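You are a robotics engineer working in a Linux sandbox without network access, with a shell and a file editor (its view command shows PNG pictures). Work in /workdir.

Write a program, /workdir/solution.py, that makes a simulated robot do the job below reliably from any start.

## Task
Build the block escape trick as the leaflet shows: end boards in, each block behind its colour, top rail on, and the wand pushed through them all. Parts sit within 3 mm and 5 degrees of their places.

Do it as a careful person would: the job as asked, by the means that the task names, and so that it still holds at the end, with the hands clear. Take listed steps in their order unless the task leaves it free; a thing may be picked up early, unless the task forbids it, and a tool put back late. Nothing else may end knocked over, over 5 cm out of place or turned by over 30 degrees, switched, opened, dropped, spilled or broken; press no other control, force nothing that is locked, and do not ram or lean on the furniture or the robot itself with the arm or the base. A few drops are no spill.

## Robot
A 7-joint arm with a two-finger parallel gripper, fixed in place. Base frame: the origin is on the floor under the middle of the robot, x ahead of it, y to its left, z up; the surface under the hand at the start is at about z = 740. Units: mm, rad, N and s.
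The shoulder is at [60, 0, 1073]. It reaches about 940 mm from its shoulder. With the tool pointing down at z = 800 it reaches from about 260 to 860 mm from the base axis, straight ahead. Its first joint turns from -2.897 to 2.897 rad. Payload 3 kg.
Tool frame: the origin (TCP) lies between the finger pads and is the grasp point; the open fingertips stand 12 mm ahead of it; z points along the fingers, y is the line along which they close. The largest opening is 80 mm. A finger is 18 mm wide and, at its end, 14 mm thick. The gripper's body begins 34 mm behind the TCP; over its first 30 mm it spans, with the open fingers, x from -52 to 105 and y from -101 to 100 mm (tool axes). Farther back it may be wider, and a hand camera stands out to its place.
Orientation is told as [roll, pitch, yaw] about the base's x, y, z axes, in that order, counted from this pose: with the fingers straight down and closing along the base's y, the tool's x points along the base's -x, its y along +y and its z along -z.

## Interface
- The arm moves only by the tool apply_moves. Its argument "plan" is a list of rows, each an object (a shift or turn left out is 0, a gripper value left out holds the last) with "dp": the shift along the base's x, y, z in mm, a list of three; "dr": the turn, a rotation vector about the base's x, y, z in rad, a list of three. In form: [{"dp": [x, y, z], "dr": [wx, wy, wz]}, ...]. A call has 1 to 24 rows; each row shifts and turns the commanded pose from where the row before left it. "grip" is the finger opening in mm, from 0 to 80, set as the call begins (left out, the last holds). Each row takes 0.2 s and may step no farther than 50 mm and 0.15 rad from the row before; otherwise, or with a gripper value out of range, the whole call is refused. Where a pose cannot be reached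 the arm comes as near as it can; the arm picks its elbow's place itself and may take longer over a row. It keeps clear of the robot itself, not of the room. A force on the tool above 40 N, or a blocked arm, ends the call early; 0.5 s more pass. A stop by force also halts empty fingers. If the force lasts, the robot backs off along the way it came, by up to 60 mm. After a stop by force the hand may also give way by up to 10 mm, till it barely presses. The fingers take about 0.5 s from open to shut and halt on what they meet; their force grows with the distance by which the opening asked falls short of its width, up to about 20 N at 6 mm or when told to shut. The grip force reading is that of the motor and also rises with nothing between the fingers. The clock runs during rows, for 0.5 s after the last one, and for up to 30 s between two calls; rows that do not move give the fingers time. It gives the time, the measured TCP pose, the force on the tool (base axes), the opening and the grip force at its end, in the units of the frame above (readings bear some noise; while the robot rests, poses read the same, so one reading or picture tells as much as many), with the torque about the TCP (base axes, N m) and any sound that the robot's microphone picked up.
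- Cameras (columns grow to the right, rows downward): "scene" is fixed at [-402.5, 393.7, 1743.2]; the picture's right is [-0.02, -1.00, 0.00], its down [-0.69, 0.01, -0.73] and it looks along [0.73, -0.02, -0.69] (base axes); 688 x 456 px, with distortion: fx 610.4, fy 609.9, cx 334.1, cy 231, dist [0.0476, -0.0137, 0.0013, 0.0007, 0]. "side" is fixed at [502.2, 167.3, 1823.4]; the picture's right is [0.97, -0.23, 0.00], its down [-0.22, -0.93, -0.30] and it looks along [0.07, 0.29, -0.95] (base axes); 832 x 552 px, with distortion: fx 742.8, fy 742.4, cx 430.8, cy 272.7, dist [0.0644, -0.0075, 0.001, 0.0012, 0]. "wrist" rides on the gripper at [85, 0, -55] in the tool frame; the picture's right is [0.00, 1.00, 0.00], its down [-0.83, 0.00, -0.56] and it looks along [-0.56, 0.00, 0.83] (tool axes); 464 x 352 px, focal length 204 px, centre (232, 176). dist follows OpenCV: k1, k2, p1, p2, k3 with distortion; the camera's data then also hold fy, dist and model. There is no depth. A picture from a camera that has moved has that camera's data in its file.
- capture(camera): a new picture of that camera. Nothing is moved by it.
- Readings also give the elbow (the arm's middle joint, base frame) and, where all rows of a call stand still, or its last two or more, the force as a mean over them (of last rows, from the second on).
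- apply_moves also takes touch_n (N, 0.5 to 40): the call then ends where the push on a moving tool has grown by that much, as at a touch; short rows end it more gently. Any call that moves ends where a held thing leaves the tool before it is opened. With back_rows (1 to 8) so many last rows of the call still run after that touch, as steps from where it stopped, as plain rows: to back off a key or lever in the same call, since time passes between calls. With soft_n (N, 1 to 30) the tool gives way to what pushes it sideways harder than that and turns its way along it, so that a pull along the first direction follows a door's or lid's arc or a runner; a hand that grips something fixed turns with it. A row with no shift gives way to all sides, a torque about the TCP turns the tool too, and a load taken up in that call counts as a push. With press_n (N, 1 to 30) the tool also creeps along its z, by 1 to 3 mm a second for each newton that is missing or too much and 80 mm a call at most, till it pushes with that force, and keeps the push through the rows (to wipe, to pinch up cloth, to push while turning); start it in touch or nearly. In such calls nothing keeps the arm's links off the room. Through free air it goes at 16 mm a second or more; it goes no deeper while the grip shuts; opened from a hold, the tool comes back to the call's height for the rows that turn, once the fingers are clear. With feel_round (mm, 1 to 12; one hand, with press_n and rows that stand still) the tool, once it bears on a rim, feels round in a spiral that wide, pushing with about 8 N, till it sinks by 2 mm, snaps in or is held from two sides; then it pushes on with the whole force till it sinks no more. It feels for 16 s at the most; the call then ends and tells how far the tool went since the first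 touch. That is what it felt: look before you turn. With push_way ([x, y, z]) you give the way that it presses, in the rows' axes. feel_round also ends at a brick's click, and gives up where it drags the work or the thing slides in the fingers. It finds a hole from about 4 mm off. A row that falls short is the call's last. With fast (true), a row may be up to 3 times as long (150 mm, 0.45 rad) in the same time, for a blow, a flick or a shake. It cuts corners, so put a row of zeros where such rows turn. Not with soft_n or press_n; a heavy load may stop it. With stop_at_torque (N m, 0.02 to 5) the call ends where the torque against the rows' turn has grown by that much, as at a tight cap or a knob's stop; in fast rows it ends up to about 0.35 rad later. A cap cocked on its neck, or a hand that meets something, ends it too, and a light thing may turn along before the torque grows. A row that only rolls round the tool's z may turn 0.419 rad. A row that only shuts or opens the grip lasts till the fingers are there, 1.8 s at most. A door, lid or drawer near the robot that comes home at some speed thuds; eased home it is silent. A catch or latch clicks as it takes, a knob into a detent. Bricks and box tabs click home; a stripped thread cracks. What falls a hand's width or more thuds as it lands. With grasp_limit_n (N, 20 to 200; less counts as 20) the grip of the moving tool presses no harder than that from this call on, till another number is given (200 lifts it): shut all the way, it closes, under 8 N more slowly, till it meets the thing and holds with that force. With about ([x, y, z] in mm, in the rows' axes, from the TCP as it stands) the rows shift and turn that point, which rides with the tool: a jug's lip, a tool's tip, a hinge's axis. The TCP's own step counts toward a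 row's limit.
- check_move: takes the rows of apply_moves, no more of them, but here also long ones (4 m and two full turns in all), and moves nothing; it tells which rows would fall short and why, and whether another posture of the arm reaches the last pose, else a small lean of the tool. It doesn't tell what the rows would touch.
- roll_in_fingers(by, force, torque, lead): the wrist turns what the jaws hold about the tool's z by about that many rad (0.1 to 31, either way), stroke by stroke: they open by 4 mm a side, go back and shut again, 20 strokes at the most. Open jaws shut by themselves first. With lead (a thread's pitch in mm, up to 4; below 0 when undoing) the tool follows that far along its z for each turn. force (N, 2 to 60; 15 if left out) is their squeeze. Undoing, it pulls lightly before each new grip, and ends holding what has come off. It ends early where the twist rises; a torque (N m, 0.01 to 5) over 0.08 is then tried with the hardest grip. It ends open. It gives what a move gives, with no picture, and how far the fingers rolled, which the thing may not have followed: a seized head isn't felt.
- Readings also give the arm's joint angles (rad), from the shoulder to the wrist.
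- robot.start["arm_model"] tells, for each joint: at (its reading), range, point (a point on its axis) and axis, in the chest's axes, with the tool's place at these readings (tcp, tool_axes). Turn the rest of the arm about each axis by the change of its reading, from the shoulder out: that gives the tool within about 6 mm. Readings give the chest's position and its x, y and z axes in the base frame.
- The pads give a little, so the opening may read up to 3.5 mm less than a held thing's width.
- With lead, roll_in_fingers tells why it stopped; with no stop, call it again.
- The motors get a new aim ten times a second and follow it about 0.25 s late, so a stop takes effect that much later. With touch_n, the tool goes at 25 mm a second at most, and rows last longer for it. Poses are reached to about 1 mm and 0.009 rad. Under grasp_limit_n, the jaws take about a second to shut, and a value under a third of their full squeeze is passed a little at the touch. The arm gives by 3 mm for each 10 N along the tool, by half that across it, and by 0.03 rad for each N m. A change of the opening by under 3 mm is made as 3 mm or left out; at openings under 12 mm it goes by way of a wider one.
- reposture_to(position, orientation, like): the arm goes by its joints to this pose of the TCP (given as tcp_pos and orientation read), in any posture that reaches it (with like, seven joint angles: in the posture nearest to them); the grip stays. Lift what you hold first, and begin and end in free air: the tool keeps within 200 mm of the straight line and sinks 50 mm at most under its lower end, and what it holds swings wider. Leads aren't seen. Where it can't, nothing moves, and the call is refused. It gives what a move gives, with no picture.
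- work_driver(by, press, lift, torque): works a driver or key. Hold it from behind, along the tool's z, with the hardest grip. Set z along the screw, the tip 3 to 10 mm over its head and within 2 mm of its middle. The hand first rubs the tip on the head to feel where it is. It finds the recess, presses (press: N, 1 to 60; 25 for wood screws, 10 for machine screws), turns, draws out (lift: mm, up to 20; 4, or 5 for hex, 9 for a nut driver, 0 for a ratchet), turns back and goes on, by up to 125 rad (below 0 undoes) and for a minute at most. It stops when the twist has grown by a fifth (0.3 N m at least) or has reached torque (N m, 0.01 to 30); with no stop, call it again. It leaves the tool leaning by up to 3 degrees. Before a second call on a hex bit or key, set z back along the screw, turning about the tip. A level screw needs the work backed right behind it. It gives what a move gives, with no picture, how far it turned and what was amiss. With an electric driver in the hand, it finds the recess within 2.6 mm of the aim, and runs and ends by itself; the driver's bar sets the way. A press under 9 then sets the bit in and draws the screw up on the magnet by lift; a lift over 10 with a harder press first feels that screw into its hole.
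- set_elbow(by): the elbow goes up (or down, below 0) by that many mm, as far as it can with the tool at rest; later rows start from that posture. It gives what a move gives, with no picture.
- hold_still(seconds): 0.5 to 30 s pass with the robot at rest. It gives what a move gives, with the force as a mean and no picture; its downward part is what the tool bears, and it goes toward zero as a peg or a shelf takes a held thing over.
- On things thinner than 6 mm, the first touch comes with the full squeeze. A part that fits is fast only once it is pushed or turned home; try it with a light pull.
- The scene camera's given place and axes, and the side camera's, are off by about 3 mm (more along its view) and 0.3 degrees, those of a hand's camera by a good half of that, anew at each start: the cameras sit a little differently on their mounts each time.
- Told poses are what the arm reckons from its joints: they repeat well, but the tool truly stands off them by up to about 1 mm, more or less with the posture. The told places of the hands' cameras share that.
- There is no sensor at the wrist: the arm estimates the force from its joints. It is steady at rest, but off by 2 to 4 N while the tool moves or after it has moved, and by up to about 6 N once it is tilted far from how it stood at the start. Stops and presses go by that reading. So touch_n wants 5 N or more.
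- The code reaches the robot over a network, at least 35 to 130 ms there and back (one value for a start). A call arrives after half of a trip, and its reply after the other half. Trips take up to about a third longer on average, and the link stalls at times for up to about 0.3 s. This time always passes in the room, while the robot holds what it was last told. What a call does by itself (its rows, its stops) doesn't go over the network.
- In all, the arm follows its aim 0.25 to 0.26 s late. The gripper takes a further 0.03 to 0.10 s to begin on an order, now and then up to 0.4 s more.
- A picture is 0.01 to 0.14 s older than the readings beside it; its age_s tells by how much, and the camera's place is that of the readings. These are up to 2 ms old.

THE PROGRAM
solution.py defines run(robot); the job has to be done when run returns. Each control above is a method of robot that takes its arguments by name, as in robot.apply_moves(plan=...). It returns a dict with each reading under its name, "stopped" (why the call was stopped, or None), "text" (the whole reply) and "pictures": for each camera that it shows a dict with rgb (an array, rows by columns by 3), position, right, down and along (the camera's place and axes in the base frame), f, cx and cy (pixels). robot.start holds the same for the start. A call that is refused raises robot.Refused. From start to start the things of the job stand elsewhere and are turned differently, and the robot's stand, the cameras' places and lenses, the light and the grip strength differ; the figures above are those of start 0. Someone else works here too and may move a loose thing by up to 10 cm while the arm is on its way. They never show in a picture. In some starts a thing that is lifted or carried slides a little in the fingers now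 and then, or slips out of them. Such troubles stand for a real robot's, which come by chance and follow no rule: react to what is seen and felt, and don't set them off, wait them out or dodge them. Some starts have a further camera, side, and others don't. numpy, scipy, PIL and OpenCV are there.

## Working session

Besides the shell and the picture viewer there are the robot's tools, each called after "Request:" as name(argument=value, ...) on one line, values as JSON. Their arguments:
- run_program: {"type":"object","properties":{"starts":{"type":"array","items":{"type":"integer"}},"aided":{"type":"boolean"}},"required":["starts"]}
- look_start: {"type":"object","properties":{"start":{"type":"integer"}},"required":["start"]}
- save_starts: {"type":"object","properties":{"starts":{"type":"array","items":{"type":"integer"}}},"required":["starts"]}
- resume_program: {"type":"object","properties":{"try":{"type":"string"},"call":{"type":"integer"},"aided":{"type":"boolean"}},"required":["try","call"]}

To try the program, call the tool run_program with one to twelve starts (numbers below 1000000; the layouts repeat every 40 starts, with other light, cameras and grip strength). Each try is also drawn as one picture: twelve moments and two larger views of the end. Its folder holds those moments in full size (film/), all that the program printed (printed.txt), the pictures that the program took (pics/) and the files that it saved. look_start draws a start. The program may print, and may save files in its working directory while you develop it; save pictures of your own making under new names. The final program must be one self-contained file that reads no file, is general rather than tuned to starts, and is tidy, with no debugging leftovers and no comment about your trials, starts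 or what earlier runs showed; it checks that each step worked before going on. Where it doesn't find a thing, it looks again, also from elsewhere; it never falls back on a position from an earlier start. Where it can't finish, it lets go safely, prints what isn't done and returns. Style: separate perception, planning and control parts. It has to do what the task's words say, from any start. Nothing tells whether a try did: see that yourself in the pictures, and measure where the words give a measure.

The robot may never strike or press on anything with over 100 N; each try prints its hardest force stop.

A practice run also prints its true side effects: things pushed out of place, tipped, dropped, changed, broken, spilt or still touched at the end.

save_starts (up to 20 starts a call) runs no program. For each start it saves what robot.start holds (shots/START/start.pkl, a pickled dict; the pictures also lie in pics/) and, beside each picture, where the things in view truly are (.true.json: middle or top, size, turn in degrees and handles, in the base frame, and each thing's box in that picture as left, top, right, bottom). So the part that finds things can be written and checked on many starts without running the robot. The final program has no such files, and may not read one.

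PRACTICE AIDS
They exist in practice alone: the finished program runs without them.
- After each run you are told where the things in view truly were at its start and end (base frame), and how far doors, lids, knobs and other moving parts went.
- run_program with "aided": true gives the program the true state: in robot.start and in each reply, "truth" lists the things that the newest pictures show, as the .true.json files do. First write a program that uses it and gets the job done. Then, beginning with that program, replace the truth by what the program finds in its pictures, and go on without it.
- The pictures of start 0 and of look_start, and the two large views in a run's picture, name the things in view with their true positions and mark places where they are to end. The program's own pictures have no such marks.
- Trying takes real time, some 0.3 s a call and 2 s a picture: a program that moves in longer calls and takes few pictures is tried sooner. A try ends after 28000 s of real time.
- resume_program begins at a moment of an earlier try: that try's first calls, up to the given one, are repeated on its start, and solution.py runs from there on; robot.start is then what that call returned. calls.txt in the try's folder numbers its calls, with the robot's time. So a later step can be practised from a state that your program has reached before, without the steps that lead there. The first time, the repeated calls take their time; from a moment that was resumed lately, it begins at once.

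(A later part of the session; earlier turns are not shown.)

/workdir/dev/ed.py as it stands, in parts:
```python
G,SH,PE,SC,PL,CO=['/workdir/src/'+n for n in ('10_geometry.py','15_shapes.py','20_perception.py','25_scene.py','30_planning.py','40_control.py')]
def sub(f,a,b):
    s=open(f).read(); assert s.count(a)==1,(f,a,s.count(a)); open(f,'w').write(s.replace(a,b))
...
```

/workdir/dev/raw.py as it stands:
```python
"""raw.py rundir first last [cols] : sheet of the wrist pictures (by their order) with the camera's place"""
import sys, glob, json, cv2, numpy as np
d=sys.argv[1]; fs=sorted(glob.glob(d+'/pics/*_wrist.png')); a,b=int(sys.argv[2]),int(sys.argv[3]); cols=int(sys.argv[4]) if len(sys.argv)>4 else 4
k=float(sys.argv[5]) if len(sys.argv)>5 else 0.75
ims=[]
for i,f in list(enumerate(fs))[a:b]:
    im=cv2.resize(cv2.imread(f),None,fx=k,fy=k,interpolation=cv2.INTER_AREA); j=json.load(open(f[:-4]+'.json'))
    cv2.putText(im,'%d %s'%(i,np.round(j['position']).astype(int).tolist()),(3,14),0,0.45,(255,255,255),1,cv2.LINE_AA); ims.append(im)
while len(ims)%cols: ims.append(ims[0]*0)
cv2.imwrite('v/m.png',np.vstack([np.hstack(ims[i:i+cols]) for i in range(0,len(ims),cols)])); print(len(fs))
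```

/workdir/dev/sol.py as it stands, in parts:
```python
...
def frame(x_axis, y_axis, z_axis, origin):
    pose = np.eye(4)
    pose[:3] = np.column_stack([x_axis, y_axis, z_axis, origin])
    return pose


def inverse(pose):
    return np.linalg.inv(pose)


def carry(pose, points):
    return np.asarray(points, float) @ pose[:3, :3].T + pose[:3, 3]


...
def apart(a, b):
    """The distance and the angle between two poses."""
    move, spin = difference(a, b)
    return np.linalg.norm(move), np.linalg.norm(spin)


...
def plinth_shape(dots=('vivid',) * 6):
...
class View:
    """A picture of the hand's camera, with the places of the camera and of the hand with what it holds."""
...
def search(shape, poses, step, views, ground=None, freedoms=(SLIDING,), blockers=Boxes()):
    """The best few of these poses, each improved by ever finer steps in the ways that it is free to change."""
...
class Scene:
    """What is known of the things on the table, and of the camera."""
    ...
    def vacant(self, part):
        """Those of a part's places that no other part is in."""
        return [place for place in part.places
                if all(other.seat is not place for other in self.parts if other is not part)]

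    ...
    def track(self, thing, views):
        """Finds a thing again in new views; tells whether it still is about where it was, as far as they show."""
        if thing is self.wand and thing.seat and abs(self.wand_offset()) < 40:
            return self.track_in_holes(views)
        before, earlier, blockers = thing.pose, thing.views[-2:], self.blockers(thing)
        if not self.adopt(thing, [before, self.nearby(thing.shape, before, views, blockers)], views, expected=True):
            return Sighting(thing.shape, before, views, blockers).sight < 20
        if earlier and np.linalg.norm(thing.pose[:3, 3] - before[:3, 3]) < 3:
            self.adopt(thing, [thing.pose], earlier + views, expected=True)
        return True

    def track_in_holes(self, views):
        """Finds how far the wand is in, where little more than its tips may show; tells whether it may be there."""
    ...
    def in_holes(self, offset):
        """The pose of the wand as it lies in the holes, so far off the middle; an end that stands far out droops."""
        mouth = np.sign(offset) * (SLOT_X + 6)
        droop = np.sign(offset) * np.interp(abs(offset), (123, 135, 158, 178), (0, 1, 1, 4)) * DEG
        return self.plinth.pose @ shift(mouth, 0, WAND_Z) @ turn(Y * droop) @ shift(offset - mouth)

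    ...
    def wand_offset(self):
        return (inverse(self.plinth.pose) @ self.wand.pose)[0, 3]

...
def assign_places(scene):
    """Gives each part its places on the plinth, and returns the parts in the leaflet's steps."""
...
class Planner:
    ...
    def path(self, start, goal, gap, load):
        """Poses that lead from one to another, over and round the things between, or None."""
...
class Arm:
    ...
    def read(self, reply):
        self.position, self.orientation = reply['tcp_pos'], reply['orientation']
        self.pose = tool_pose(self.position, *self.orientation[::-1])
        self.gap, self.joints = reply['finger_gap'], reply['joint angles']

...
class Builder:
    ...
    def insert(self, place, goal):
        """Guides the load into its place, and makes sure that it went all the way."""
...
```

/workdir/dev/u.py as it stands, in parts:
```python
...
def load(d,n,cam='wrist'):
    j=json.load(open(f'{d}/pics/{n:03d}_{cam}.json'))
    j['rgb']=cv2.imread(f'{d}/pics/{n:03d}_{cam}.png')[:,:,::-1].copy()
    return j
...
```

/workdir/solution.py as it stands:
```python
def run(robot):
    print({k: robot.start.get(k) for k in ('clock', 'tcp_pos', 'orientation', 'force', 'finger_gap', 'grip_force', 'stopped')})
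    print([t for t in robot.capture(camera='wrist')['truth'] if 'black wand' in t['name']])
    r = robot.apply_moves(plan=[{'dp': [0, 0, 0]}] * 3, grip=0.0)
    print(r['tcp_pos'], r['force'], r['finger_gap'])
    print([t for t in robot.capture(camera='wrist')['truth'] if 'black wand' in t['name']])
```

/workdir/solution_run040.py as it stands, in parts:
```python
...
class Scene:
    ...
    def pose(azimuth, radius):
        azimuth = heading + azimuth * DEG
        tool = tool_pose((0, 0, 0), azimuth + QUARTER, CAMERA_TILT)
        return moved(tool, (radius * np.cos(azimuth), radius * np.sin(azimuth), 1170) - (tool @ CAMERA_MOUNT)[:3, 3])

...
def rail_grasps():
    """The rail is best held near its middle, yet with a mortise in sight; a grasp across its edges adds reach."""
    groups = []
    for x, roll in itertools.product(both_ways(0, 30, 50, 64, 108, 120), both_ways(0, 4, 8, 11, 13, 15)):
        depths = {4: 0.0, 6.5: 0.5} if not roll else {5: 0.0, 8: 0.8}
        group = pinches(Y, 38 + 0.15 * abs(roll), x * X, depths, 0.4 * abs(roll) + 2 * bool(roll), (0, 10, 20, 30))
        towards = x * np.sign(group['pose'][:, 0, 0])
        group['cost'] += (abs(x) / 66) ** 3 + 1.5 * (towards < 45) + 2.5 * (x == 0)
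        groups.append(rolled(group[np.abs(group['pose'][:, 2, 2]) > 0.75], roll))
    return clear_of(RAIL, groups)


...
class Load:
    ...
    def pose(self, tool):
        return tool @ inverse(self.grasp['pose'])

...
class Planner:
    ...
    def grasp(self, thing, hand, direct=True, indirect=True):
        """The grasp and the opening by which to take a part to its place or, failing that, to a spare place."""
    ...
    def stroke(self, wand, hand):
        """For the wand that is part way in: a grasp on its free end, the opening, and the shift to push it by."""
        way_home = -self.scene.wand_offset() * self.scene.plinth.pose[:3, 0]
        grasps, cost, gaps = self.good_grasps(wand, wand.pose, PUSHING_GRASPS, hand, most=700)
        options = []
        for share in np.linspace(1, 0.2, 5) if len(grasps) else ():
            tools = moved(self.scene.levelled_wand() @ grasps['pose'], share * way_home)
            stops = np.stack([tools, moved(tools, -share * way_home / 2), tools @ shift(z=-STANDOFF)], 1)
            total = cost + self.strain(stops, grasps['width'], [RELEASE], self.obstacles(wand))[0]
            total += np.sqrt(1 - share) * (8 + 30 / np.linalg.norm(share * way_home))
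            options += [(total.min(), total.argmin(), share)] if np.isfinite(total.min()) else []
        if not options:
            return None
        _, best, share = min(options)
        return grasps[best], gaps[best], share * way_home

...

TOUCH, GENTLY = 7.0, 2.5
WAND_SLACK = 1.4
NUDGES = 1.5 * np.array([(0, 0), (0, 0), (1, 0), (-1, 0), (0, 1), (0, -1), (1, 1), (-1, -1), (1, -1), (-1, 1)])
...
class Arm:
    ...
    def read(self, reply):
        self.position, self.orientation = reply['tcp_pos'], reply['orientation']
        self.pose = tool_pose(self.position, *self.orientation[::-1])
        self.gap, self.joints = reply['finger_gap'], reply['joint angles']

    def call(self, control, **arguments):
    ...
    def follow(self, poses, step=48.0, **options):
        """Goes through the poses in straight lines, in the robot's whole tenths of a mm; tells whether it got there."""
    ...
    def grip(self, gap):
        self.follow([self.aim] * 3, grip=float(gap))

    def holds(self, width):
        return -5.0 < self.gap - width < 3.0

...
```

```bash
cd /workdir && cp -r src src_ctx12 && cat dev/ed.py && cat dev/sol.py && sed -n '/^def lview/,$p' dev/vis.py && sed -n 926,950p solution_run040.py && sed -n 980,984p solution_run040.py
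```

```text
G,SH,PE,SC,PL,CO=['/workdir/src/'+n for n in ('10_geometry.py','15_shapes.py','20_perception.py','25_scene.py','30_planning.py','40_control.py')]
def sub(f,a,b):
    s=open(f).read(); assert s.count(a)==1,(f,a,s.count(a)); open(f,'w').write(s.replace(a,b))
def between(f,a,b,new):
    s=open(f).read(); assert s.count(a)==1,(f,a,s.count(a)); i=s.index(a); j=s.index(b,i) if b else len(s); open(f,'w').write(s[:i]+new+s[j:])
"""Builds the block escape trick: end boards, blocks, top rail, wand.

Geometry    poses, boxes, and the shapes of the parts and of the hand
Perception  finds things in pictures and fits their shapes to the edges seen
Planning    chooses grasps, places, viewpoints and paths that are clear and within reach
Control     moves the arm, and runs and checks the steps of the job

Lengths are in mm, angles in rad; a pose is a 4 x 4 matrix in the base frame.
"""
import contextlib
import functools
import itertools

import cv2
import numpy as np
from scipy.spatial import ConvexHull
from scipy.spatial.transform import Rotation


# ======================================================================================
# Geometry
# ======================================================================================

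X, Y, Z = np.eye(3)
DEG = np.pi / 180
TABLE = 740.0


def unit(v):
    return v / np.maximum(np.linalg.norm(v, axis=-1, keepdims=True), 1e-9)


def wrap(angle, period=2 * np.pi):
    return (angle + period / 2) % period - period / 2


def shift(x=0.0, y=0.0, z=0.0):
    pose = np.eye(4)
    pose[:3, 3] = x, y, z
    return pose


def turn(rotation_vector):
    pose = np.eye(4)
    pose[:3, :3] = cv2.Rodrigues(np.asarray(rotation_vector, float))[0]
    return pose


def upright(x, y, z, yaw):
    return shift(x, y, z) @ turn(Z * yaw)


def frame(x_axis, y_axis, z_axis, origin):
    pose = np.eye(4)
    pose[:3] = np.column_stack([x_axis, y_axis, z_axis, origin])
    return pose


def inverse(pose):
    return np.linalg.inv(pose)


def carry(pose, points):
    return np.asarray(points, float) @ pose[:3, :3].T + pose[:3, 3]


def yaw_of(pose):
    return np.arctan2(pose[1, 0], pose[0, 0])


def difference(start, end):
    """The shift and the rotation vector, in base axes, that lead from one pose to another."""
    return end[:3, 3] - start[:3, 3], Rotation.from_matrix(end[:3, :3] @ start[:3, :3].T).as_rotvec()


def displaced(pose, move, spin):
    """The pose, shifted and turned about its own origin."""
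    result = turn(spin) @ pose
    result[:3, 3] = pose[:3, 3] + move
    return result


def moved(poses, offsets):
    result = np.array(poses)
    result[..., :3, 3] += offsets
    return result


def apart(a, b):
    """The distance and the angle between two poses."""
    move, spin = difference(a, b)
    return np.linalg.norm(move), np.linalg.norm(spin)


class Boxes:
    """A set of oriented boxes."""

    def __init__(self, poses=(), halves=()):
        self.poses = np.reshape(poses, (-1, 4, 4)).astype(float)
        self.halves = np.reshape(halves, (-1, 3)).astype(float)

    @staticmethod
    def spanning(*spans):
        """Boxes given as (x0, x1, y0, y1, z0, z1)."""
        spans = np.reshape(spans, (-1, 3, 2))
        return Boxes([shift(*s.mean(1)) for s in spans], np.ptp(spans, axis=2) / 2)

    @staticmethod
    def rod(x0, x1, radius):
        """A round bar along x, as an octagon."""
        slab = Boxes.spanning((x0, x1, -radius, radius, -0.4 * radius, 0.4 * radius))
        return sum((slab.at(turn(X * k * np.pi / 4)) for k in range(4)), Boxes())

    def __add__(self, other):
        return Boxes(np.concatenate([self.poses, other.poses]), np.concatenate([self.halves, other.halves]))

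    def at(self, pose):
        return Boxes(pose @ self.poses, self.halves)

    def grown(self, margin):
        return Boxes(self.poses, np.maximum(self.halves + margin, 0.01))

    def corners(self):
        signs = np.array(list(itertools.product((-1, 1), repeat=3)))
        local = signs * self.halves[:, None]
        return (local @ self.poses[:, :3, :3].transpose(0, 2, 1) + self.poses[:, None, :3, 3]).reshape(-1, 3)

    def hide(self, points, eye):
        """Which of the points cannot be seen from the eye."""
        axes, centres = self.poses[:, :3, :3], self.poses[:, None, :3, 3]
        origin, ray = (points - centres) @ axes, (eye - points) @ axes
        ray[np.abs(ray) < 1e-9] = 1e-9
        a, b = (-self.halves[:, None] - origin) / ray, (self.halves[:, None] - origin) / ray
        enter, leave = np.minimum(a, b).max(2), np.maximum(a, b).min(2)
        return ((enter < leave) & (leave > 0) & (enter < 1)).any(0)

    def clearance(self, poses, others, far=30.0):
        """For these boxes at each of the poses, the gap to the others, up to far."""
        poses = np.reshape(poses, (-1, 4, 4))
        result = np.full(len(poses), far, np.float32)
        into_others = inverse(others.poses)[:, :3].astype(np.float32)
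        own_halves, other_halves = self.halves.T.astype(np.float32), others.halves.T.astype(np.float32)
        reach = np.linalg.norm(own_halves, axis=0)[:, None] + np.float32(far)
        for first in range(0, len(poses), 400):
            mine = (poses[first:first + 400, None] @ self.poses).astype(np.float32)
            offsets = np.array([mine[..., 3] @ into_others[:, axis].T for axis in range(3)])
            outside = np.maximum(np.abs(offsets) - other_halves[:, None, None], 0)
            n, m, k = np.nonzero((outside * outside).sum(0) < reach ** 2)
            axes = np.ascontiguousarray((into_others[k, :, :3] @ mine[n, m, :3, :3]).T)
            np.minimum.at(result, first + n,
                          separation(axes, offsets[:, n, m, k], own_halves[:, m], other_halves[:, k]))
        return result


def separation(axes, offset, a, b):
    """The widest gap along any separating axis between boxes of halves a, given in the frames of boxes of halves b."""
    size, one, two = np.abs(axes), [1, 2, 0], [2, 0, 1]
    along_a = np.abs((axes * offset).sum(1)) - a - (size * b).sum(1)
    along_b = np.abs(offset) - b - (size * a[:, None]).sum(0)
    across = (np.abs(offset[two] * axes[:, one] - offset[one] * axes[:, two])
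              - b[one] * size[:, two] - b[two] * size[:, one] - a[one, None] * size[two] - a[two, None] * size[one]
              - 0.01) / np.sqrt(np.maximum(1 - axes * axes, 1e-6))
    return np.maximum(np.maximum(along_a, along_b).max(0), across.max((0, 1)))


# The hand, in the tool frame.
TOOL_DOWN = np.diag([-1.0, 1.0, -1.0, 1.0])
CAMERA_TILT = np.arcsin(0.563)
CAMERA_MOUNT = frame(Y, [-np.cos(CAMERA_TILT), 0, -np.sin(CAMERA_TILT)],
                     [-np.sin(CAMERA_TILT), 0, np.cos(CAMERA_TILT)], [85, 0, -55])
HAND_BODY = (Boxes.spanning((-28, 28, -101, 101, -100, -36), (-52, 0, -40, 40, -100, -44),
                            (28, 80, -15, 15, -110, -66), (-55, 55, -55, 55, -290, -100))
             + Boxes.spanning((-22, 22, -14, 14, -34, -5)).at(CAMERA_MOUNT))
PALM = Boxes.spanning((-28, 21, -101, 101, -100, -36))  # as the camera sees it, past its rounded edge
MAX_GAP = 80.0


def fingers(gap, wider=0.0):
    """The fingers at an opening, or all the room that they take between it and a wider one."""
    g, h = gap / 2, (gap + wider) / 2
    one = Boxes.spanning((-9, 9, g, h + 14, -9, 12), (-10.5, 10.5, g + 2, h + 20, -19, -9),
                         (-10.5, 10.5, g + 5, h + 27, -36, -19))
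    return one + one.at(turn(Z * np.pi))


def tool_pose(position, yaw, pitch=0.0, roll=0.0):
    """A pose of the tool; a pitch above 0 raises the camera's side."""
    return shift(*position) @ turn(Z * yaw) @ turn(Y * pitch) @ turn(X * roll) @ TOOL_DOWN


# What a camera sees of a thing is told by samples: points on its edges, and spots of known colour.
# A sample has a worth where just one of its two faces is seen (outline), and one where both are (crease).
SAMPLE = np.dtype([('point', 'f4', 3), ('tangent', 'f4', 3), ('face', 'f4', 3), ('other', 'f4', 3),
                   ('radius', 'f4'), ('outline', 'f4'), ('crease', 'f4')])


def samples(points, tangent, face, other, radius=0.0, outline=1.0, crease=0.5):
    result = np.zeros(len(points), SAMPLE)
    result['point'] = points - radius * (np.asarray(face) + other)
    for key, value in zip(SAMPLE.names[1:], (tangent, face, other, radius, outline, crease)):
        result[key] = value
    return result


def line(start, end, step, *faces, **kind):
    count = max(2, round(np.linalg.norm(end - start) / step))
    shares = (np.arange(count)[:, None] + 0.7) / (count + 0.4)
    return samples(start + shares * (end - start), unit(end - start), *faces, **kind)


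def ring(centre, face, radius, count, rounding=0.0):
    """A circle on a face or, with a rounding, the end of a rod."""
    angles = (np.arange(count)[:, None] + 0.5) * 2 * np.pi / count
    out = np.cos(angles) * Y + np.sin(angles) * np.cross(face, Y)
    return samples(centre + radius * out, np.cross(face, out), face, out if rounding else face, rounding,
                   crease=0.0 if rounding else 1.0)


def rectangle(length, width, x=0.0):
    return np.array([(-1, -1), (1, -1), (1, 1), (-1, 1)]) * (length / 2, width / 2) + (x, 0)


def sides(polygon):
    """The sides of a polygon as (start, end, normal); the normals point out if it runs anticlockwise."""
    corners = np.column_stack([polygon, np.zeros(len(polygon))])
    return [(a, b, np.cross(unit(b - a), Z)) for a, b in zip(corners, np.roll(corners, -1, 0))]


def rim(polygon, z, step, face=Z, **kind):
    return np.concatenate([line(a + Z * z, b + Z * z, step, face, out, **kind) for a, b, out in sides(polygon)])


def border(polygon, z, step, face=Z):
    """A rim that counts only while its face is seen."""
    return np.concatenate([line(a + Z * z, b + Z * z, step, face, face, crease=1.0) for a, b, _ in sides(polygon)])


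def prism(polygon, height, step, radius=1.0):
    walls = sides(polygon)
    edges = [rim(polygon, way * height / 2, step, way * Z, radius=radius) for way in (-1, 1)]
    for (_, corner, out), (_, _, next_out) in zip(walls, walls[1:] + walls[:1]):
        convex = float(np.cross(out, next_out)[2] > 0)
        edges.append(line(corner - Z * height / 2, corner + Z * height / 2, step, out, next_out,
                          radius=radius * convex, outline=convex))
    return np.concatenate(edges)


def spots(xs, ys, zs, face=Z, worth=1.0):
    return samples(np.array(list(itertools.product(xs, ys, zs)), float), 0, face, face, crease=worth)


def halo(edges, distance):
    """Spots just outside the outline, where the thing's own colour speaks against it."""
    points = edges['point'] + distance * (edges['face'] + edges['other'])
    return samples(points, 0, edges['face'], edges['other'], outline=-1.0, crease=0.0)


def placed(group, pose):
    group = group.copy()
    group['point'] = carry(pose, group['point'])
    for key in ('tangent', 'face', 'other'):
        group[key] = group[key] @ pose[:3, :3].T
    return group


class Shape:
    """A kind of thing.

    solids bound it; edges and colours are its samples, and telling weighs the colours against the edges.
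    It looks the same after half a turn about each of the flips.
    Its rests are the directions in it that may point up when it lies flat; its leans, when it is propped on something.
    Its lookalikes are the changes of pose that leave most of its edges where they were.
    It is searched for on a grid of that step, and counts as seen from the least rating on.
    """

    def __init__(self, solids, edges, colours, step, least, flips=(Z,), rests=(Z,), leans=(), telling=0.5):
        self.solids, self.step, self.least = solids, step, least
        self.edges = np.concatenate(edges)
        self.colours = {name: np.concatenate(groups) for name, groups in colours.items()}
        self.colour_worth = telling * len(self.edges) / sum(map(len, self.colours.values()))
        self.symmetries = [np.eye(4)] + [turn(axis * np.pi) for axis in flips]
        self.rests, self.leans = ([self.standing(unit(up)) for up in ups] for ups in (rests, leans))
        self.radius = np.linalg.norm(solids.corners(), axis=1).max()
        self.lookalikes, self.convex = [np.eye(4)], len(solids.poses) == 1

    def standing(self, up):
        """The pose in which that direction points up, and the lowest corner is at the height 0."""
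        pose = turn(unit(np.cross(up, Z)) * np.arccos(up[2]))
        return shift(z=-self.solids.at(pose).corners()[:, 2].min()) @ pose

    def nearest(self, pose, other):
        """Of the poses that symmetry makes the same as this one, that which is turned most like the other."""
        return max((pose @ symmetry for symmetry in self.symmetries), key=lambda p: np.sum(p[:3, :3] * other[:3, :3]))

    def distance(self, pose, other):
        return apart(self.nearest(pose, other), other)


ROUNDING = 1.7  # samples on rounded edges lie up to this deep in their solids


def joined(members, step, least):
    """One shape made of several, given with their poses, less the samples that are hidden from most sides."""
    solids = sum((shape.solids.at(pose) for shape, pose in members), Boxes())
    eyes = [300 * np.array([np.cos(side), np.sin(side), 1.3]) for side in np.arange(8) * np.pi / 4]

    def exposed(group, pose):
        group = placed(group, pose)
        return group[np.mean([solids.grown(-ROUNDING).hide(group['point'], eye) for eye in eyes], axis=0) < 0.7]

    colours = {}
    for shape, pose in members:
        for colour, group in shape.colours.items():
            colours.setdefault(colour, []).append(exposed(group, pose))
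    return Shape(solids, [exposed(shape.edges, pose) for shape, pose in members], colours, step, least,
                 flips=(), telling=1.0)


QUARTER = np.pi / 2
CUBE, PITCH = 32.0, 36.0
POCKET_X = (np.arange(6) - 2.5) * PITCH
SLOT_X, DOT_Y, PLINTH_TOP = 117.5, -33.0, 15.0
SHOULDER_Z = 14.5
WAND_END, WAND_RADIUS, WAND_BAND = 147.0, 6.0, 112.0
LONG_LEANS = [Z + slope * X for slope in (0.09, 0.18, 0.29, 0.42)]

# How high the parts sit in the plinth's frame.
BLOCK_Z, BOARD_Z = PLINTH_TOP + 11, PLINTH_TOP + 16
RAIL_Z, WAND_Z = BOARD_Z + SHOULDER_Z + 6.2, BLOCK_Z - 1


def bore(centre, length):
    """The chamfered mouths of a hole for the wand."""
    return np.concatenate([ring(centre + way * X * (length / 2 - depth), way * X, radius, count)
                           for way in (-1, 1) for radius, depth, count in ((6.9, 1.4, 18), (8.4, 0, 8))])


def block_shape(colour):
    edges = prism(rectangle(CUBE, CUBE), CUBE, 4)
    faces = [placed(spots((-10, 10), (-10, 10), [CUBE / 2]), turn(r * QUARTER)) for r in (0 * X, X, 2 * X, -X, Y, -Y)]
    shape = Shape(Boxes([shift()], [CUBE / 2] * 3), [edges, bore(0 * X, CUBE)],
                  {colour: faces + [halo(prism(rectangle(CUBE, CUBE), CUBE, 16), 6)]}, step=8, least=0.22,
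                  flips=(X, Y, Z), rests=(Z, X), leans=(Z + 0.4 * Y, Z + Y, Z + 0.4 * X, Z + X, X + 0.4 * Z),
                  telling=2.5)
    shape.symmetries += [symmetry @ turn(X * QUARTER) for symmetry in shape.symmetries]
< truncated lines 351-1942 >
...):
            self.hunt(plinth)
        self.check(parts, views)

    # ---------------------------------------------------------------- taking hold

    def approach(self, thing, plan):
        """Brings the open hand in front of a grasp that was planned on a look from there; returns that plan."""
        scene = self.scene
        for looks in range(5):
            chosen = plan(thing, self.arm.aim)
            if chosen is None:
                return None
            standoff = thing.pose @ chosen[0]['pose'] @ shift(z=-STANDOFF)
            distance, angle = apart(standoff, self.arm.aim)
            if looks and distance < 20 and angle < 12 * DEG:
                return chosen
            self.travel(standoff, chosen[1])
            view = self.look()
            if thing.seat:
                scene.track_plinth([view])
            if not scene.track(thing, [view]):
                thing.lose(thing.pose[:3, 3])
                raise Setback(f'the {thing.name} is not where it was')
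            scene.refresh(scene.loose(thing), [view])
        raise Setback(f'the {thing.name} could not be made out well')

    def seize(self, thing, grasp, gap):
        tool = thing.pose @ grasp['pose']
        standoff = tool @ shift(z=-STANDOFF)
        self.move([standoff, tool @ shift(z=-30)], step=25.0, grip=float(gap))
        self.arm.feel(tool)
        if apart(self.arm.pose, tool)[0] < 3.0:
            self.arm.grip(0)
            if self.arm.holds(grasp['width']):
                self.load = Load(thing, grasp)
                self.load.allow_for(inverse(tool) @ self.arm.pose)
                return
            self.arm.grip(gap)
        self.planner.failed.append(tool)
        self.arm.follow([standoff], step=15.0)
        raise Setback(f'the {thing.name} could not be gripped')

    def fetch(self, thing, direct):
        """Takes up a part; tells whether there was a grasp for it."""
        chosen = self.approach(thing, lambda part, hand: self.planner.grasp(part, hand, direct))
        if chosen:
            self.seize(thing, *chosen)
            thing.views = []
            raised = moved(self.arm.aim, LIFT * Z)
            self.move([moved(self.arm.aim, 15 * Z)], step=8.0)
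            self.move([raised], step=15.0)
        return bool(chosen)

    # ---------------------------------------------------------------- setting down

    def present(self, places):
        """Brings the load in front of one of the places; returns it, and the tool's pose for letting go there."""
        thing, plinth_sought = self.load.thing, False
        for looks in range(6):
            thing.pose = self.load.pose(self.arm.pose)
            chosen = self.planner.place(self.load, places)
            if chosen is None:
                return None
            place, goal = chosen
            hover = moved(goal, place.back * place.hover)
            distance, angle = apart(hover, self.arm.aim)
            if looks and distance < 15 and angle < 10 * DEG:
                return chosen
            self.travel(hover)
            view = self.look()
            self.sight_load(view)
            if place.anchor and not self.scene.track_plinth([view]) and not plinth_sought:
                self.hunt(self.scene.plinth)
                plinth_sought = True
        raise Setback(f'the {thing.name} does not keep still in the fingers')

    def lower(self, place, short):
        """Lowers the load till it rests; where it bears on a rim, presses it home or feels round for the opening."""
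        arm = self.arm

        def push():
            arm.feel(moved(arm.aim, -place.back * (short() + 2.5)), step=GENTLY)

        push()
        for remedy in (push, lambda: arm.press([arm.aim] * 6), lambda: arm.press([arm.aim] * 2, feel_round=2)):
            if place.anchor and place.leeway * 0.7 < short() < place.entry + 4 and not self.has_slipped():
                remedy()

    def thread(self, way):
        """Slides the wand in, unless the plinth goes along; it gives way too lightly to be felt, so that is watched."""
        arm, before, end = self.arm, self.look(self.load.solids()), moved(self.arm.aim, way)
        if arm.feel(moved(arm.aim, 35 * unit(way)), step=GENTLY):
            if not self.scene.is_shoved(before, self.look(self.load.solids())):
                arm.feel(end, step=GENTLY)

    def insert(self, place, goal):
        """Guides the load into its place, and makes sure that it went all the way."""
        arm, back, thing = self.arm, place.back, self.load.thing
        across = np.cross(back, place.pose[:3, 1]), place.pose[:3, 1]
        goal = moved(goal, np.dot(NUDGES[place.misses % len(NUDGES)], across))
        hover, mouth = moved(goal, back * place.hover), moved(goal, back * (place.entry + 3))

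        def short():
            return (arm.pose - goal)[:3, 3] @ back

        self.move([hover])
        if arm.feel(mouth):
            if place.anchor:
                arm.settle(mouth, back, thing.shape.radius * 0.7)
            if place in self.scene.wand.places:
                self.thread(-back * short())
            else:
                self.lower(place, short)
        if self.has_slipped():
            raise Setback(f'the {thing.name} slipped out')
        if short() > place.leeway:
            place.misses += 1
            self.load.misses += 1
            self.plinth_in_doubt = short() < place.entry - 10 or place.misses == 3
            arm.follow([hover], step=12.0)
            raise Setback(f'the {thing.name} did not go in')

    def let_go(self, like):
        """Opens the fingers and backs off; the thing is taken to lie as it was held."""
        load, self.load = self.load, None
        load.thing.pose = load.thing.shape.nearest(load.pose(self.arm.pose), like)
        load.thing.views = []
        self.arm.grip(load.grasp['width'] + RELEASE)
        self.move([self.arm.aim @ shift(z=-back) for back in (8, 20, 40, STANDOFF)])

    def put_back(self):
        """Takes the load back to where it came from, lowers it till it touches, and lets go."""
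        thing, origin = self.load.thing, self.load.origin
        self.travel(moved(origin, LIFT * Z))
        self.arm.feel(origin)
        self.let_go(thing.pose)
        thing.lose(thing.pose[:3, 3])

    def confirm(self, part, place):
        """Looks whether a part that was felt to go in is in its place: from where the hand is, then from the sides."""
        scene, views = self.scene, [self.look()]
        offset = scene.wand_offset() if part is scene.wand else 0

        def presume():
            part.seat, part.pose, part.views = place, scene.in_holes(offset) if part is scene.wand else place.pose, []

        presume()
        scene.track_plinth(views)
        self.check([part], views)
        if part.seat is None:
            presume()
            self.inspect([part])

    def deliver(self, direct):
        """Sets the load in its place or, where that cannot be done with this grasp, on a spare place."""
        thing = self.load.thing
        chosen = self.present(thing.places) if direct and self.load.misses < 4 else None
        if chosen is None:
            spare = self.planner.spare_place(thing, self.load.grasp[None], 0)
            chosen = spare and self.present([spare[0]])
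        if chosen is None:
            self.put_back()
            raise Setback(f'there is nowhere to set the {thing.name} down')
        place = chosen[0]
        self.insert(*chosen)
        self.let_go(place.pose)
        if place.anchor:
            self.confirm(thing, place)
        else:
            Ground().settle(thing.shape, thing.pose[None])

    def drag(self, part, tool, way):
        """Draws a part along with the shut fingers pressed lightly on its top."""
        self.travel(moved(tool, STANDOFF * Z))
        self.arm.grip(0)
        depth = part.shape.solids.at(part.pose).corners()[:, 2].max() - part.pose[2, 3]
        part.lose(part.pose[:3, 3] + way)
        self.move([moved(tool, 15 * Z)], step=15.0)
        if not self.arm.feel(moved(tool, -(depth + 2) * Z), step=GENTLY):
            self.arm.press([moved(self.arm.aim, way)])
        self.move([moved(self.arm.aim, STANDOFF * Z)], step=20.0)

    def push_wand(self):
        """Takes the wand by its free end and pushes it farther in."""
        scene, wand = self.scene, self.scene.wand
        chosen = self.approach(wand, self.planner.stroke)
        if chosen is None:
            wand.lose(wand.pose[:3, 3])
            raise Setback('there is no way to take hold of the wand')
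        grasp, gap, way = chosen
        self.seize(wand, grasp, gap)
        level = scene.levelled_wand() @ grasp['pose']
        self.arm.feel(level)
        self.arm.feel(moved(level, way), step=GENTLY)
        self.let_go(wand.pose)
        wand.pose = scene.in_holes(scene.wand_offset())

    # ---------------------------------------------------------------- the steps of the job

    def is_done(self, part):
        return part.seat is not None and (part is not self.scene.wand or abs(self.scene.wand_offset()) < WAND_SLACK)

    def make_room(self, thing):
        """Sets aside a part that is in the thing's way or, where none can be gripped, draws one aside."""
        other = self.planner.hindrance(thing, self.arm.aim)
        if other and self.fetch(other, direct=False):
            return self.deliver(direct=False)
        chosen = self.planner.drag(thing, self.arm.aim)
        if chosen is None:
            thing.lose(thing.pose[:3, 3])
            raise Setback(f'there is no way to take hold of the {thing.name}')
        return self.drag(*chosen)

    def carry_on(self, thing):
        """Takes a part one move nearer to its place."""
        if self.load or self.fetch(thing, direct=True):
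            self.deliver(direct=self.load.thing is thing)
        else:
            self.make_room(thing)

    def install(self, thing):
        for _ in range(12):
            self.find_lost_parts()
            if self.is_done(thing):
                return
            if thing.seat:
                self.push_wand()
            else:
                self.carry_on(thing)
        raise Trouble(f'the {thing.name} could not be brought to its place')

    def assemble(self, steps, inspected):
        """Does the steps in their order, till a look from the sides shows the inspected parts in their places."""
        for _ in range(4):
            for step in steps:
                while waiting := [part for part in step if not self.is_done(part)]:
                    easy = (p for p in waiting
                            if p.pose is not None and self.planner.grasp(p, self.arm.aim, indirect=False))
                    self.persist(self.install, next(easy, waiting[0]) if len(waiting) > 1 else waiting[0], tries=16)
            self.persist(self.inspect, inspected)
            if all(map(self.is_done, inspected)):
                return
        raise Trouble('the parts do not stay in their places')

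    def build(self):
        scene = self.scene
        self.persist(self.survey)
        self.persist(self.calibrate)
        self.persist(self.find_parts)
        steps = assign_places(scene)
        self.assemble(steps[:-2], scene.parts[:-2])
        self.assemble(steps, scene.parts[-2:])

    def give_up(self):
        """Sets down what the hand holds, where it came from or else right below, and lifts the hand clear."""
        with contextlib.suppress(Trouble):
            self.persist(lambda: self.load and self.put_back(), tries=2)
        with contextlib.suppress(Setback):
            if self.load:
                self.arm.feel(moved(self.arm.aim, (TABLE + 12 - self.arm.aim[2, 3]) * Z))
                self.let_go(self.load.thing.pose)
            self.recover()


def run(robot):
    builder = Builder(robot)
    try:
        builder.build()
    except (Trouble, np.linalg.LinAlgError) as trouble:
        builder.give_up()
        missing = [part.name for part in builder.scene.parts if not builder.is_done(part)]
        print(f'Not finished: {trouble}. Not in place: {", ".join(missing) or "none that is known"}.')
def lview(e): return View(e['pic'],e['tool'],e['gap'],e['mount'],e['cast'])
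def lscene(e):
    sc=Scene(); sc.mount,sc.cast=e['mount'],e['cast']
    for t,(n,p,s) in zip(sc.furniture+sc.parts,e['poses']): t.pose=p
    if e['load']:
        c=[t for t in sc.parts if t.name==e['load'][0]]
        P=e['tool']@inverse(e['load'][1])
        t=c[0] if len(c)==1 else min(c,key=lambda t:[s for n,p,s in e['poses']][(sc.furniture+sc.parts).index(t)]*1e4+apart(t.pose,P)[0])
        t.pose=P; sc.held=t
    return sc
def lscene2(e):
    sc=lscene(e); sc.dots=['green','red','yellow','purple','orange','blue']; sc.plinth.shape=plinth_shape(sc.dots); assign_places(sc)
    for t,(n,p,s) in zip(sc.furniture+sc.parts,e['poses']):
        if s: t.seat=min(sc.vacant(t),key=lambda pl:apart(pl.pose,t.pose)[0])
    return sc
def terr(e,name,P):
    ts=[t for t in e['truth'] if t['name']==name]
    if not ts: return np.full(4,np.nan)
    t=min(ts,key=lambda t:np.linalg.norm(P[:3,3]-t['centre'])); return np.array([*(P[:3,3]-t['centre']),wrap(yaw_of(P)-t['yaw']*DEG,np.pi)/DEG])
        return True

    def polish(self, thing, pose, views, blockers):
        """Fits a thing that is near this pose. A part may be askew; print on other things may mislead the fit."""
        shape = thing.shape
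        level = Sighting.of(shape, Fit(shape, pose, views, RESTING, blockers, blur=2.5), views, blockers)
        if thing in self.parts:
            other = Sighting.of(shape, Fit(shape, level.pose, views, ASKEW, blockers, blur=4), views, blockers)
        else:
            other = Sighting(shape, pose, views, blockers, level.match)
        return other if other.beats(level, 0.12, 3) else level

    def adopt(self, thing, poses, views, expected=False):
        """Takes the best of these poses for the thing's, if the views bear it out; one in its place counts more."""
        blockers = self.blockers(thing)
        sightings = [self.polish(thing, pose, views, blockers) for pose in poses]
        best = max(sightings, key=lambda one: one.gain * (1.5 if self.seat_of(thing, one.pose) else 1.0))
        tests = best.quality > thing.shape.least, best.merit > (0.66 if thing in self.parts else 0.5)
        if not (any(tests) if expected else all(tests)):
            return False
        sunk = TABLE - thing.shape.solids.at(best.pose).corners()[:, 2].min() if thing in self.parts else 0
        thing.pose, thing.views = moved(best.pose, max(sunk, 0) * Z), list(views)
        return True

    def is_backdrop(self, poses):
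    def nearby(self, shape, pose, views, blockers, step=3.0):
        """The best pose within a few steps of this one."""
        changes = steps_of(shape, SLIDING * [[1], [1], [0.7]], step * np.array([0, -1, 1, -2, 2, -3, 3]))
        return search(shape, spun(pose[None], changes)[0], step, views, blockers=blockers)[0]
```

```bash
cd /workdir && cp solution_run040.py dev/sol_old.py && python3 - <<'EOF'
import sys; sys.path.insert(0,'dev')
from ed import *
sub(SC,'''        if thing is self.wand and thing.seat and abs(self.wand_offset()) < 40:
            return self.track_in_holes(views)
''','''        if thing is self.wand and thing.seat:
            if abs(self.wand_offset()) < 40:
                return self.track_in_holes(views)
            thing.pose = self.in_holes(self.wand_offset())
''')
sub(SC,"(123, 135, 158, 178), (0, 1, 1, 4)","(116, 128, 170, 186), (0, 1.25, 1.55, 3.8)")
EOF
./build.sh >/dev/null; cmp solution.py dev/sol.py; cat build.sh; cat > dev/droop2.py <<'EOF'
"""old and new tracking of the wand that stands far out, from wrong priors"""
import sys,glob,re,pickle,json,importlib; sys.path.insert(0,'dev')
import numpy as np, cv2, vis
from multiprocessing import Pool
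MODS={n:importlib.import_module(n) for n in ('sol_old','sol')}
def scene(M,e):
    sc=M.Scene(); sc.mount,sc.cast=e['mount'],e['cast']; sc.dots=['green','red','yellow','purple','orange','blue']; sc.plinth.shape=M.plinth_shape(sc.dots); 
    for t,(n,p,s) in zip(sc.furniture+sc.parts,e['poses']): t.pose=p
    M.assign_places(sc)
    for t in sc.parts[:-1]: t.seat=min(sc.vacant(t),key=lambda pl:M.apart(pl.pose,t.pose)[0])
    sc.wand.seat=sc.wand.places[0]; return sc
def cases():
    out=[]
    for f in sorted(glob.glob('runs/03[3-9]_*/log.pkl'))+sorted(glob.glob('runs/048*/log.pkl')):
        try: L=pickle.load(open(f,'rb'))
        except Exception: continue
        H=open(f[:-7]+'hook.txt').read().split('\n'); V={v['n']:v for v in L['views']}
        for l in H:
            if 'PUSHED' not in l: continue
            p=int(re.search(r'p(\d+)\]',l).group(1))
            if p not in V or p-1 not in V or V[p-1]['load']: continue
            T=[t for t in V[p]['truth'] if 'black wand' in t['name']]; P=[t for t in V[p]['truth'] if 'plinth' in t['name']]
            T1=[t for t in V[p-1]['truth'] if 'black wand' in t['name']]
            if T and P and T1 and T1[0]['centre']==T[0]['centre'] and np.hypot(*(np.array(T[0]['centre'])-P[0]['centre'])[:2])>100: out.append((f[5:-8],[V[p-1],V[p]],T[0]))
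        if '048' in f:
            es=[]
            for k,gap in ((46,20.6),(47,25.8),(48,25.8)):
                g=sorted(glob.glob('runs/041_start1052/pics/*_wrist.png'))[k]; j=json.load(open(g[:-4]+'.json')); j['rgb']=cv2.imread(g)[:,:,::-1].copy()
                es.append(dict(V[56],pic=j,gap=gap,tool=vis.frame(j['right'],j['down'],j['along'],j['position'])@vis.inverse(vis.CAMERA_MOUNT)))
            out.append(('raw1052',es,dict(centre=[738,138,778],tilt=13,foot_top_z=[767,789.5])))
    return out
def one(c):
    name,es,T=c; txt=''; res={}
    a=T.get('tilt',0)*vis.DEG; hh=6*(abs(np.cos(a))+abs(np.sin(a))) if T.get('tilt',0)>6 else 6
    lo,hi=T['foot_top_z']; zt=(lo+hi)/2-max(hi-lo-2*hh,0)/2*140/147
    for n,M in MODS.items():
        res[n]=[]
        for d in (-10,0,10):
            sc=scene(M,es[-1]); off=M.carry(M.inverse(sc.plinth.pose),T['centre'])[0]; s=np.sign(off)
            sc.wand.pose=sc.in_holes(off+s*d); sc.wand.views=[]
            for e in es: ok=sc.track(sc.wand,[M.View(e['pic'],e['tool'],e['gap'],e['mount'],e['cast'])])
            E=sc.wand.pose; z=min(M.carry(E,(140,0,0))[2],M.carry(E,(-140,0,0))[2])
            res[n].append((z-zt,s*(sc.wand_offset()-off)))
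    return abs(off),name,res
if __name__=='__main__':
    R=sorted(Pool(4).map(one,cases()),key=lambda r:r[0])
    for off,name,res in R:
        if off>160: print('%.0f %-14s'%(off,name),' | '.join(' '.join('%5.1f/%5.1f'%x for x in res[n]) for n in res))
    for n in MODS:
        for nm,sel in (('near',lambda o:o<=160),('far',lambda o:o>160)):
            A=np.array([r[2][n] for r in R if sel(r[0])]).reshape(-1,2); print(n,nm,len(A),'z rms %.1f max %.1f; offset rms %.1f max %.1f'%(np.sqrt((A[:,0]**2).mean()),abs(A[:,0]).max(),np.sqrt((A[:,1]**2).mean()),abs(A[:,1]).max()))
EOF
OMP_NUM_THREADS=1 python3 dev/droop2.py
```

```text
#!/bin/bash
cd /workdir
python3 - "$@" <<'P'
import sys, glob
parts=[open(f).read().strip('\n') for f in sorted(glob.glob('src/*.py'))]
open('dev/sol.py','w').write('\n\n\n'.join(parts)+'\n')
parts+=[open(f).read().strip('\n') for f in sys.argv[1:]]
open('solution.py','w').write('\n\n\n'.join(parts)+'\n')
P
python3 -m py_compile solution.py
171 raw1052         -0.1/ -0.9  -2.0/ -2.2  -3.3/ -3.2 |  -0.3/ -1.0  -0.0/ -0.8   0.6/ -0.3
176 037_start202    -0.2/  1.4  -4.4/ -3.5  -5.5/ -4.9 |   1.8/ -9.5   0.5/  2.3  -1.1/  0.4
177 037_start207     1.3/  2.2  -2.9/ -2.6  -4.0/ -3.7 |   4.5/ -7.5   1.4/  2.4  -3.3/ -3.0
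178 033_start275    -1.2/  1.6  -2.9/  1.5  -3.2/  1.5 |  -1.5/  1.6  -1.5/  1.6  -1.4/  1.6
180 036_start275    -0.3/  0.3  -3.4/  0.1  -4.6/ -0.1 |   1.5/  0.5   1.0/  0.4  -3.5/  0.0
181 038_start217     0.2/ -1.1  -2.3/ -2.9  -2.7/ -3.2 |   6.2/-13.9   4.1/  1.5  -2.1/ -2.7
182 039_start268     0.4/-12.2  -2.7/ -0.1  -3.4/ -0.1 |   5.5/-10.9   4.5/  0.1  -1.2/ -0.0
182 038_start263     2.7/-36.2  -0.3/ -0.1  -0.3/ -0.1 |   8.3/-34.9   0.8/ -0.1   1.0/ -0.1
183 037_start208    -0.0/  0.2  -2.3/ -1.5  -2.9/ -2.1 |   6.1/ -2.1   1.0/  1.0  -2.1/ -1.5
183 039_start263     0.3/  0.4  -0.0/  0.4  -0.2/  0.5 |   5.8/-34.7   0.7/  0.3   0.7/  0.3
184 038_start213     0.8/  0.5  -0.7/  1.0  -1.3/  1.2 |   8.2/ -2.8   1.4/  0.3  -0.4/  0.9
186 038_start254    -0.9/ -0.9  -1.8/-12.3  -2.6/ -1.0 |   7.5/-17.4  -1.7/ -1.0  -2.1/ -1.0
sol_old near 42 z rms 1.1 max 3.1; offset rms 1.2 max 3.7
sol_old far 36 z rms 2.4 max 5.5; offset rms 6.9 max 36.2
sol near 42 z rms 0.8 max 2.4; offset rms 1.5 max 7.8
sol far 36 z rms 3.5 max 8.3; offset rms 9.5 max 34.9
```

```bash
cd /workdir && sed 's/(116, 128, 170, 186), (0, 1.25, 1.55, 3.8)/(123, 135, 158, 178), (0, 1, 1, 4)/' dev/sol.py > dev/sol_a.py && sed 's/(116, 128, 170, 186), (0, 1.25, 1.55, 3.8)/(118, 132, 160, 182), (0, 1.2, 1.3, 3.7)/' dev/sol.py > dev/sol_b.py && sed -i "s/('sol_old','sol')/('sol_old','sol_a','sol_b')/; s/for d in (-10,0,10)/for d in (-6,0,6)/" dev/droop2.py && OMP_NUM_THREADS=1 python3 dev/droop2.py
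```

```text
171 raw1052         -0.9/ -1.5  -2.0/ -2.2  -3.2/ -3.0 |  -1.6/ -1.9  -1.2/ -1.6  -1.1/ -1.6 |  -1.2/ -1.6  -1.3/ -1.7  -0.6/ -1.2
176 037_start202    -2.2/-14.9  -4.4/ -3.5  -5.4/ -4.8 |   3.6/ -7.3  -3.8/ -2.8  -5.5/ -4.8 |   3.4/ -7.5   1.0/  2.9  -2.8/ -1.7
177 037_start207    -0.4/  0.3  -2.9/ -2.6  -3.9/ -3.7 |   0.6/  1.4  -2.2/ -1.7  -2.3/ -1.8 |   1.5/  2.5  -0.9/ -0.3  -0.9/ -0.3
178 033_start275    -1.8/  1.5  -2.9/  1.5  -3.1/  1.5 |  -3.5/  1.4  -3.5/  1.5  -3.5/  1.4 |  -2.4/  1.5  -2.4/  1.5  -3.9/  0.4
180 036_start275    -2.0/  0.2  -3.4/  0.1  -3.5/  0.0 |  -0.0/  0.3  -3.2/  0.1  -3.1/  0.1 |   1.2/  0.5  -2.0/  0.2  -3.0/  0.1
181 038_start217    -1.2/ -2.1  -2.3/ -2.9  -2.6/ -3.1 |   1.6/ -0.1   1.6/ -0.1  -2.4/ -2.9 |   1.0/ -0.5   2.6/  0.6   0.4/ -0.9
182 039_start268    -0.2/-20.7  -2.7/ -0.1  -3.0/ -0.1 |   6.2/-10.5   0.6/  0.0   0.1/ -0.0 |   6.1/-16.8   2.0/  0.0  -1.9/ -0.0
182 038_start263    -1.0/ -0.1  -0.3/ -0.1  -1.0/ -0.1 |  -1.0/ -0.1  -0.3/ -0.1  -0.9/ -0.1 |   1.9/ -0.1   0.2/ -0.1  -0.3/ -0.1
183 037_start208    -1.6/ -1.0  -2.3/ -1.5  -2.4/ -1.7 |   3.1/ -4.4  -2.1/ -1.4  -2.1/ -1.4 |   4.4/ -3.5  -0.7/ -0.4  -0.6/ -0.3
183 039_start263    -0.8/  0.5  -0.0/  0.4  -1.6/  0.6 |  -0.4/  0.5   0.6/  0.3  -0.6/  0.5 |   6.5/-34.7   1.6/  0.2   0.5/  0.3
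184 038_start213    -0.5/  0.9  -0.7/  1.0  -0.8/  1.0 |   0.6/  0.6  -0.4/  0.9  -0.6/  1.0 |   2.0/  0.1   0.3/  0.7  -0.3/  0.9
186 038_start254    -1.8/ -0.9  -1.8/-12.3  -2.6/ -1.0 |   1.1/ -0.8   1.1/ -0.8  -2.4/ -1.0 |   2.8/ -4.7  -1.9/ -1.0  -1.9/ -1.0
sol_old near 42 z rms 0.7 max 2.5; offset rms 1.5 max 7.3
sol_old far 36 z rms 2.4 max 5.4; offset rms 5.0 max 20.7
sol_a near 42 z rms 0.7 max 2.6; offset rms 1.4 max 7.2
sol_a far 36 z rms 2.4 max 6.2; offset rms 2.7 max 10.5
sol_b near 42 z rms 0.7 max 2.1; offset rms 1.5 max 7.6
sol_b far 36 z rms 2.4 max 6.5; offset rms 6.7 max 34.7
```

```bash
cd /workdir && python3 - <<'EOF'
import sys; sys.path.insert(0,'dev')
from ed import *
sub(SC,"(116, 128, 170, 186), (0, 1.25, 1.55, 3.8)","(123, 135, 158, 178), (0, 1, 1, 4)")
sub(PL,'''        """For the wand that is part way in: a grasp on its free end, the opening, and the shift to push it by."""
        way_home = -self.scene.wand_offset() * self.scene.plinth.pose[:3, 0]
''','''        """For the wand that is part way in: a grasp on its free end, the opening, and the shift to push it by.

        The height of an end that stands very far out is uncertain, so that is only pushed to where it droops less.
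        """
        offset = self.scene.wand_offset()
        way = (np.sign(offset) * 140 * (abs(offset) > 160) - offset) * self.scene.plinth.pose[:3, 0]
''')
s=open(PL).read().replace('way_home','way'); open(PL,'w').write(s)
sub(PL,"depths = {4: 0.0, 6.5: 0.5} if not roll","depths = {4: 0.0, 6.5: 0.5, 8: 0.9} if not roll")
sub(CO,'''        self.gap, self.joints = reply['finger_gap'], reply['joint angles']
''','''        self.gap, self.squeeze, self.joints = reply['finger_gap'], reply['grip_force'], reply['joint angles']
''')
sub(CO,'''        self.follow([self.aim] * 3, grip=float(gap))
''','''        """Sets the opening; a stop halts the fingers, so the order is then given again."""
        for _ in range(3):
            if self.follow([self.aim] * 3, grip=float(gap)):
                break
''')
sub(CO,'''            if self.arm.holds(grasp['width']):
                self.load = Load''','''            if self.arm.holds(grasp['width']) and self.arm.squeeze > FIRM:
                self.load = Load''')
sub(CO,"TOUCH, GENTLY = 7.0, 2.5\n","TOUCH, FIRM = 7.0, 5.0  # N: a touch of the tool, and the least squeeze that counts as a hold\nGENTLY = 2.5\n")
EOF
./build.sh && diff solution_run040.py solution.py; grep -n "^STANDOFF\|^LIFT\|^RELEASE\|^CRUISE\|^MOST_LEAN" solution.py; sed -n '/^# Control/,/^class Setback/p' solution.py | tail -12
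```

```text
987,988c987,990
<         if thing is self.wand and thing.seat and abs(self.wand_offset()) < 40:
<             return self.track_in_holes(views)
---
>         if thing is self.wand and thing.seat:
>             if abs(self.wand_offset()) < 40:
>                 return self.track_in_holes(views)
>             thing.pose = self.in_holes(self.wand_offset())
1305c1307
<         depths = {4: 0.0, 6.5: 0.5} if not roll else {5: 0.0, 8: 0.8}
---
>         depths = {4: 0.0, 6.5: 0.5, 8: 0.9} if not roll else {5: 0.0, 8: 0.8}
1588,1589c1590,1595
<         """For the wand that is part way in: a grasp on its free end, the opening, and the shift to push it by."""
<         way_home = -self.scene.wand_offset() * self.scene.plinth.pose[:3, 0]
---
>         """For the wand that is part way in: a grasp on its free end, the opening, and the shift to push it by.
> 
>         The height of an end that stands very far out is uncertain, so that is only pushed to where it droops less.
>         """
>         offset = self.scene.wand_offset()
>         way = (np.sign(offset) * 140 * (abs(offset) > 160) - offset) * self.scene.plinth.pose[:3, 0]
1593,1594c1599,1600
<             tools = moved(self.scene.levelled_wand() @ grasps['pose'], share * way_home)
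<             stops = np.stack([tools, moved(tools, -share * way_home / 2), tools @ shift(z=-STANDOFF)], 1)
---
>             tools = moved(self.scene.levelled_wand() @ grasps['pose'], share * way)
>             stops = np.stack([tools, moved(tools, -share * way / 2), tools @ shift(z=-STANDOFF)], 1)
1596c1602
<             total += np.sqrt(1 - share) * (8 + 30 / np.linalg.norm(share * way_home))
---
>             total += np.sqrt(1 - share) * (8 + 30 / np.linalg.norm(share * way))
1601c1607
<         return grasps[best], gaps[best], share * way_home
---
>         return grasps[best], gaps[best], share * way
1655c1661,1662
< TOUCH, GENTLY = 7.0, 2.5
---
> TOUCH, FIRM = 7.0, 5.0  # N: a touch of the tool, and the least squeeze that counts as a hold
> GENTLY = 2.5
1679c1686
<         self.gap, self.joints = reply['finger_gap'], reply['joint angles']
---
>         self.gap, self.squeeze, self.joints = reply['finger_gap'], reply['grip_force'], reply['joint angles']
1730c1737,1740
<         self.follow([self.aim] * 3, grip=float(gap))
---
>         """Sets the opening; a stop halts the fingers, so the order is then given again."""
>         for _ in range(3):
>             if self.follow([self.aim] * 3, grip=float(gap)):
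>                 break
1971c1981
<             if self.arm.holds(grasp['width']):
---
>             if self.arm.holds(grasp['width']) and self.arm.squeeze > FIRM:
1153:STANDOFF, LIFT, RELEASE = 70.0, 45.0, 9.0
1154:CRUISE, SURVEY_CLEAR = TABLE + 125, TABLE + 335
1155:MOST_LEAN = 57 * DEG
# Control
# ======================================================================================

TOUCH, FIRM = 7.0, 5.0  # N: a touch of the tool, and the least squeeze that counts as a hold
GENTLY = 2.5
WAND_SLACK = 1.4
NUDGES = 1.5 * np.array([(0, 0), (0, 0), (1, 0), (-1, 0), (0, 1), (0, -1), (1, 1), (-1, -1), (1, -1), (-1, 1)])


class Setback(Exception):
```

```bash
cd /workdir
./build.sh dev/hook.py
```

```text
(no output)
```

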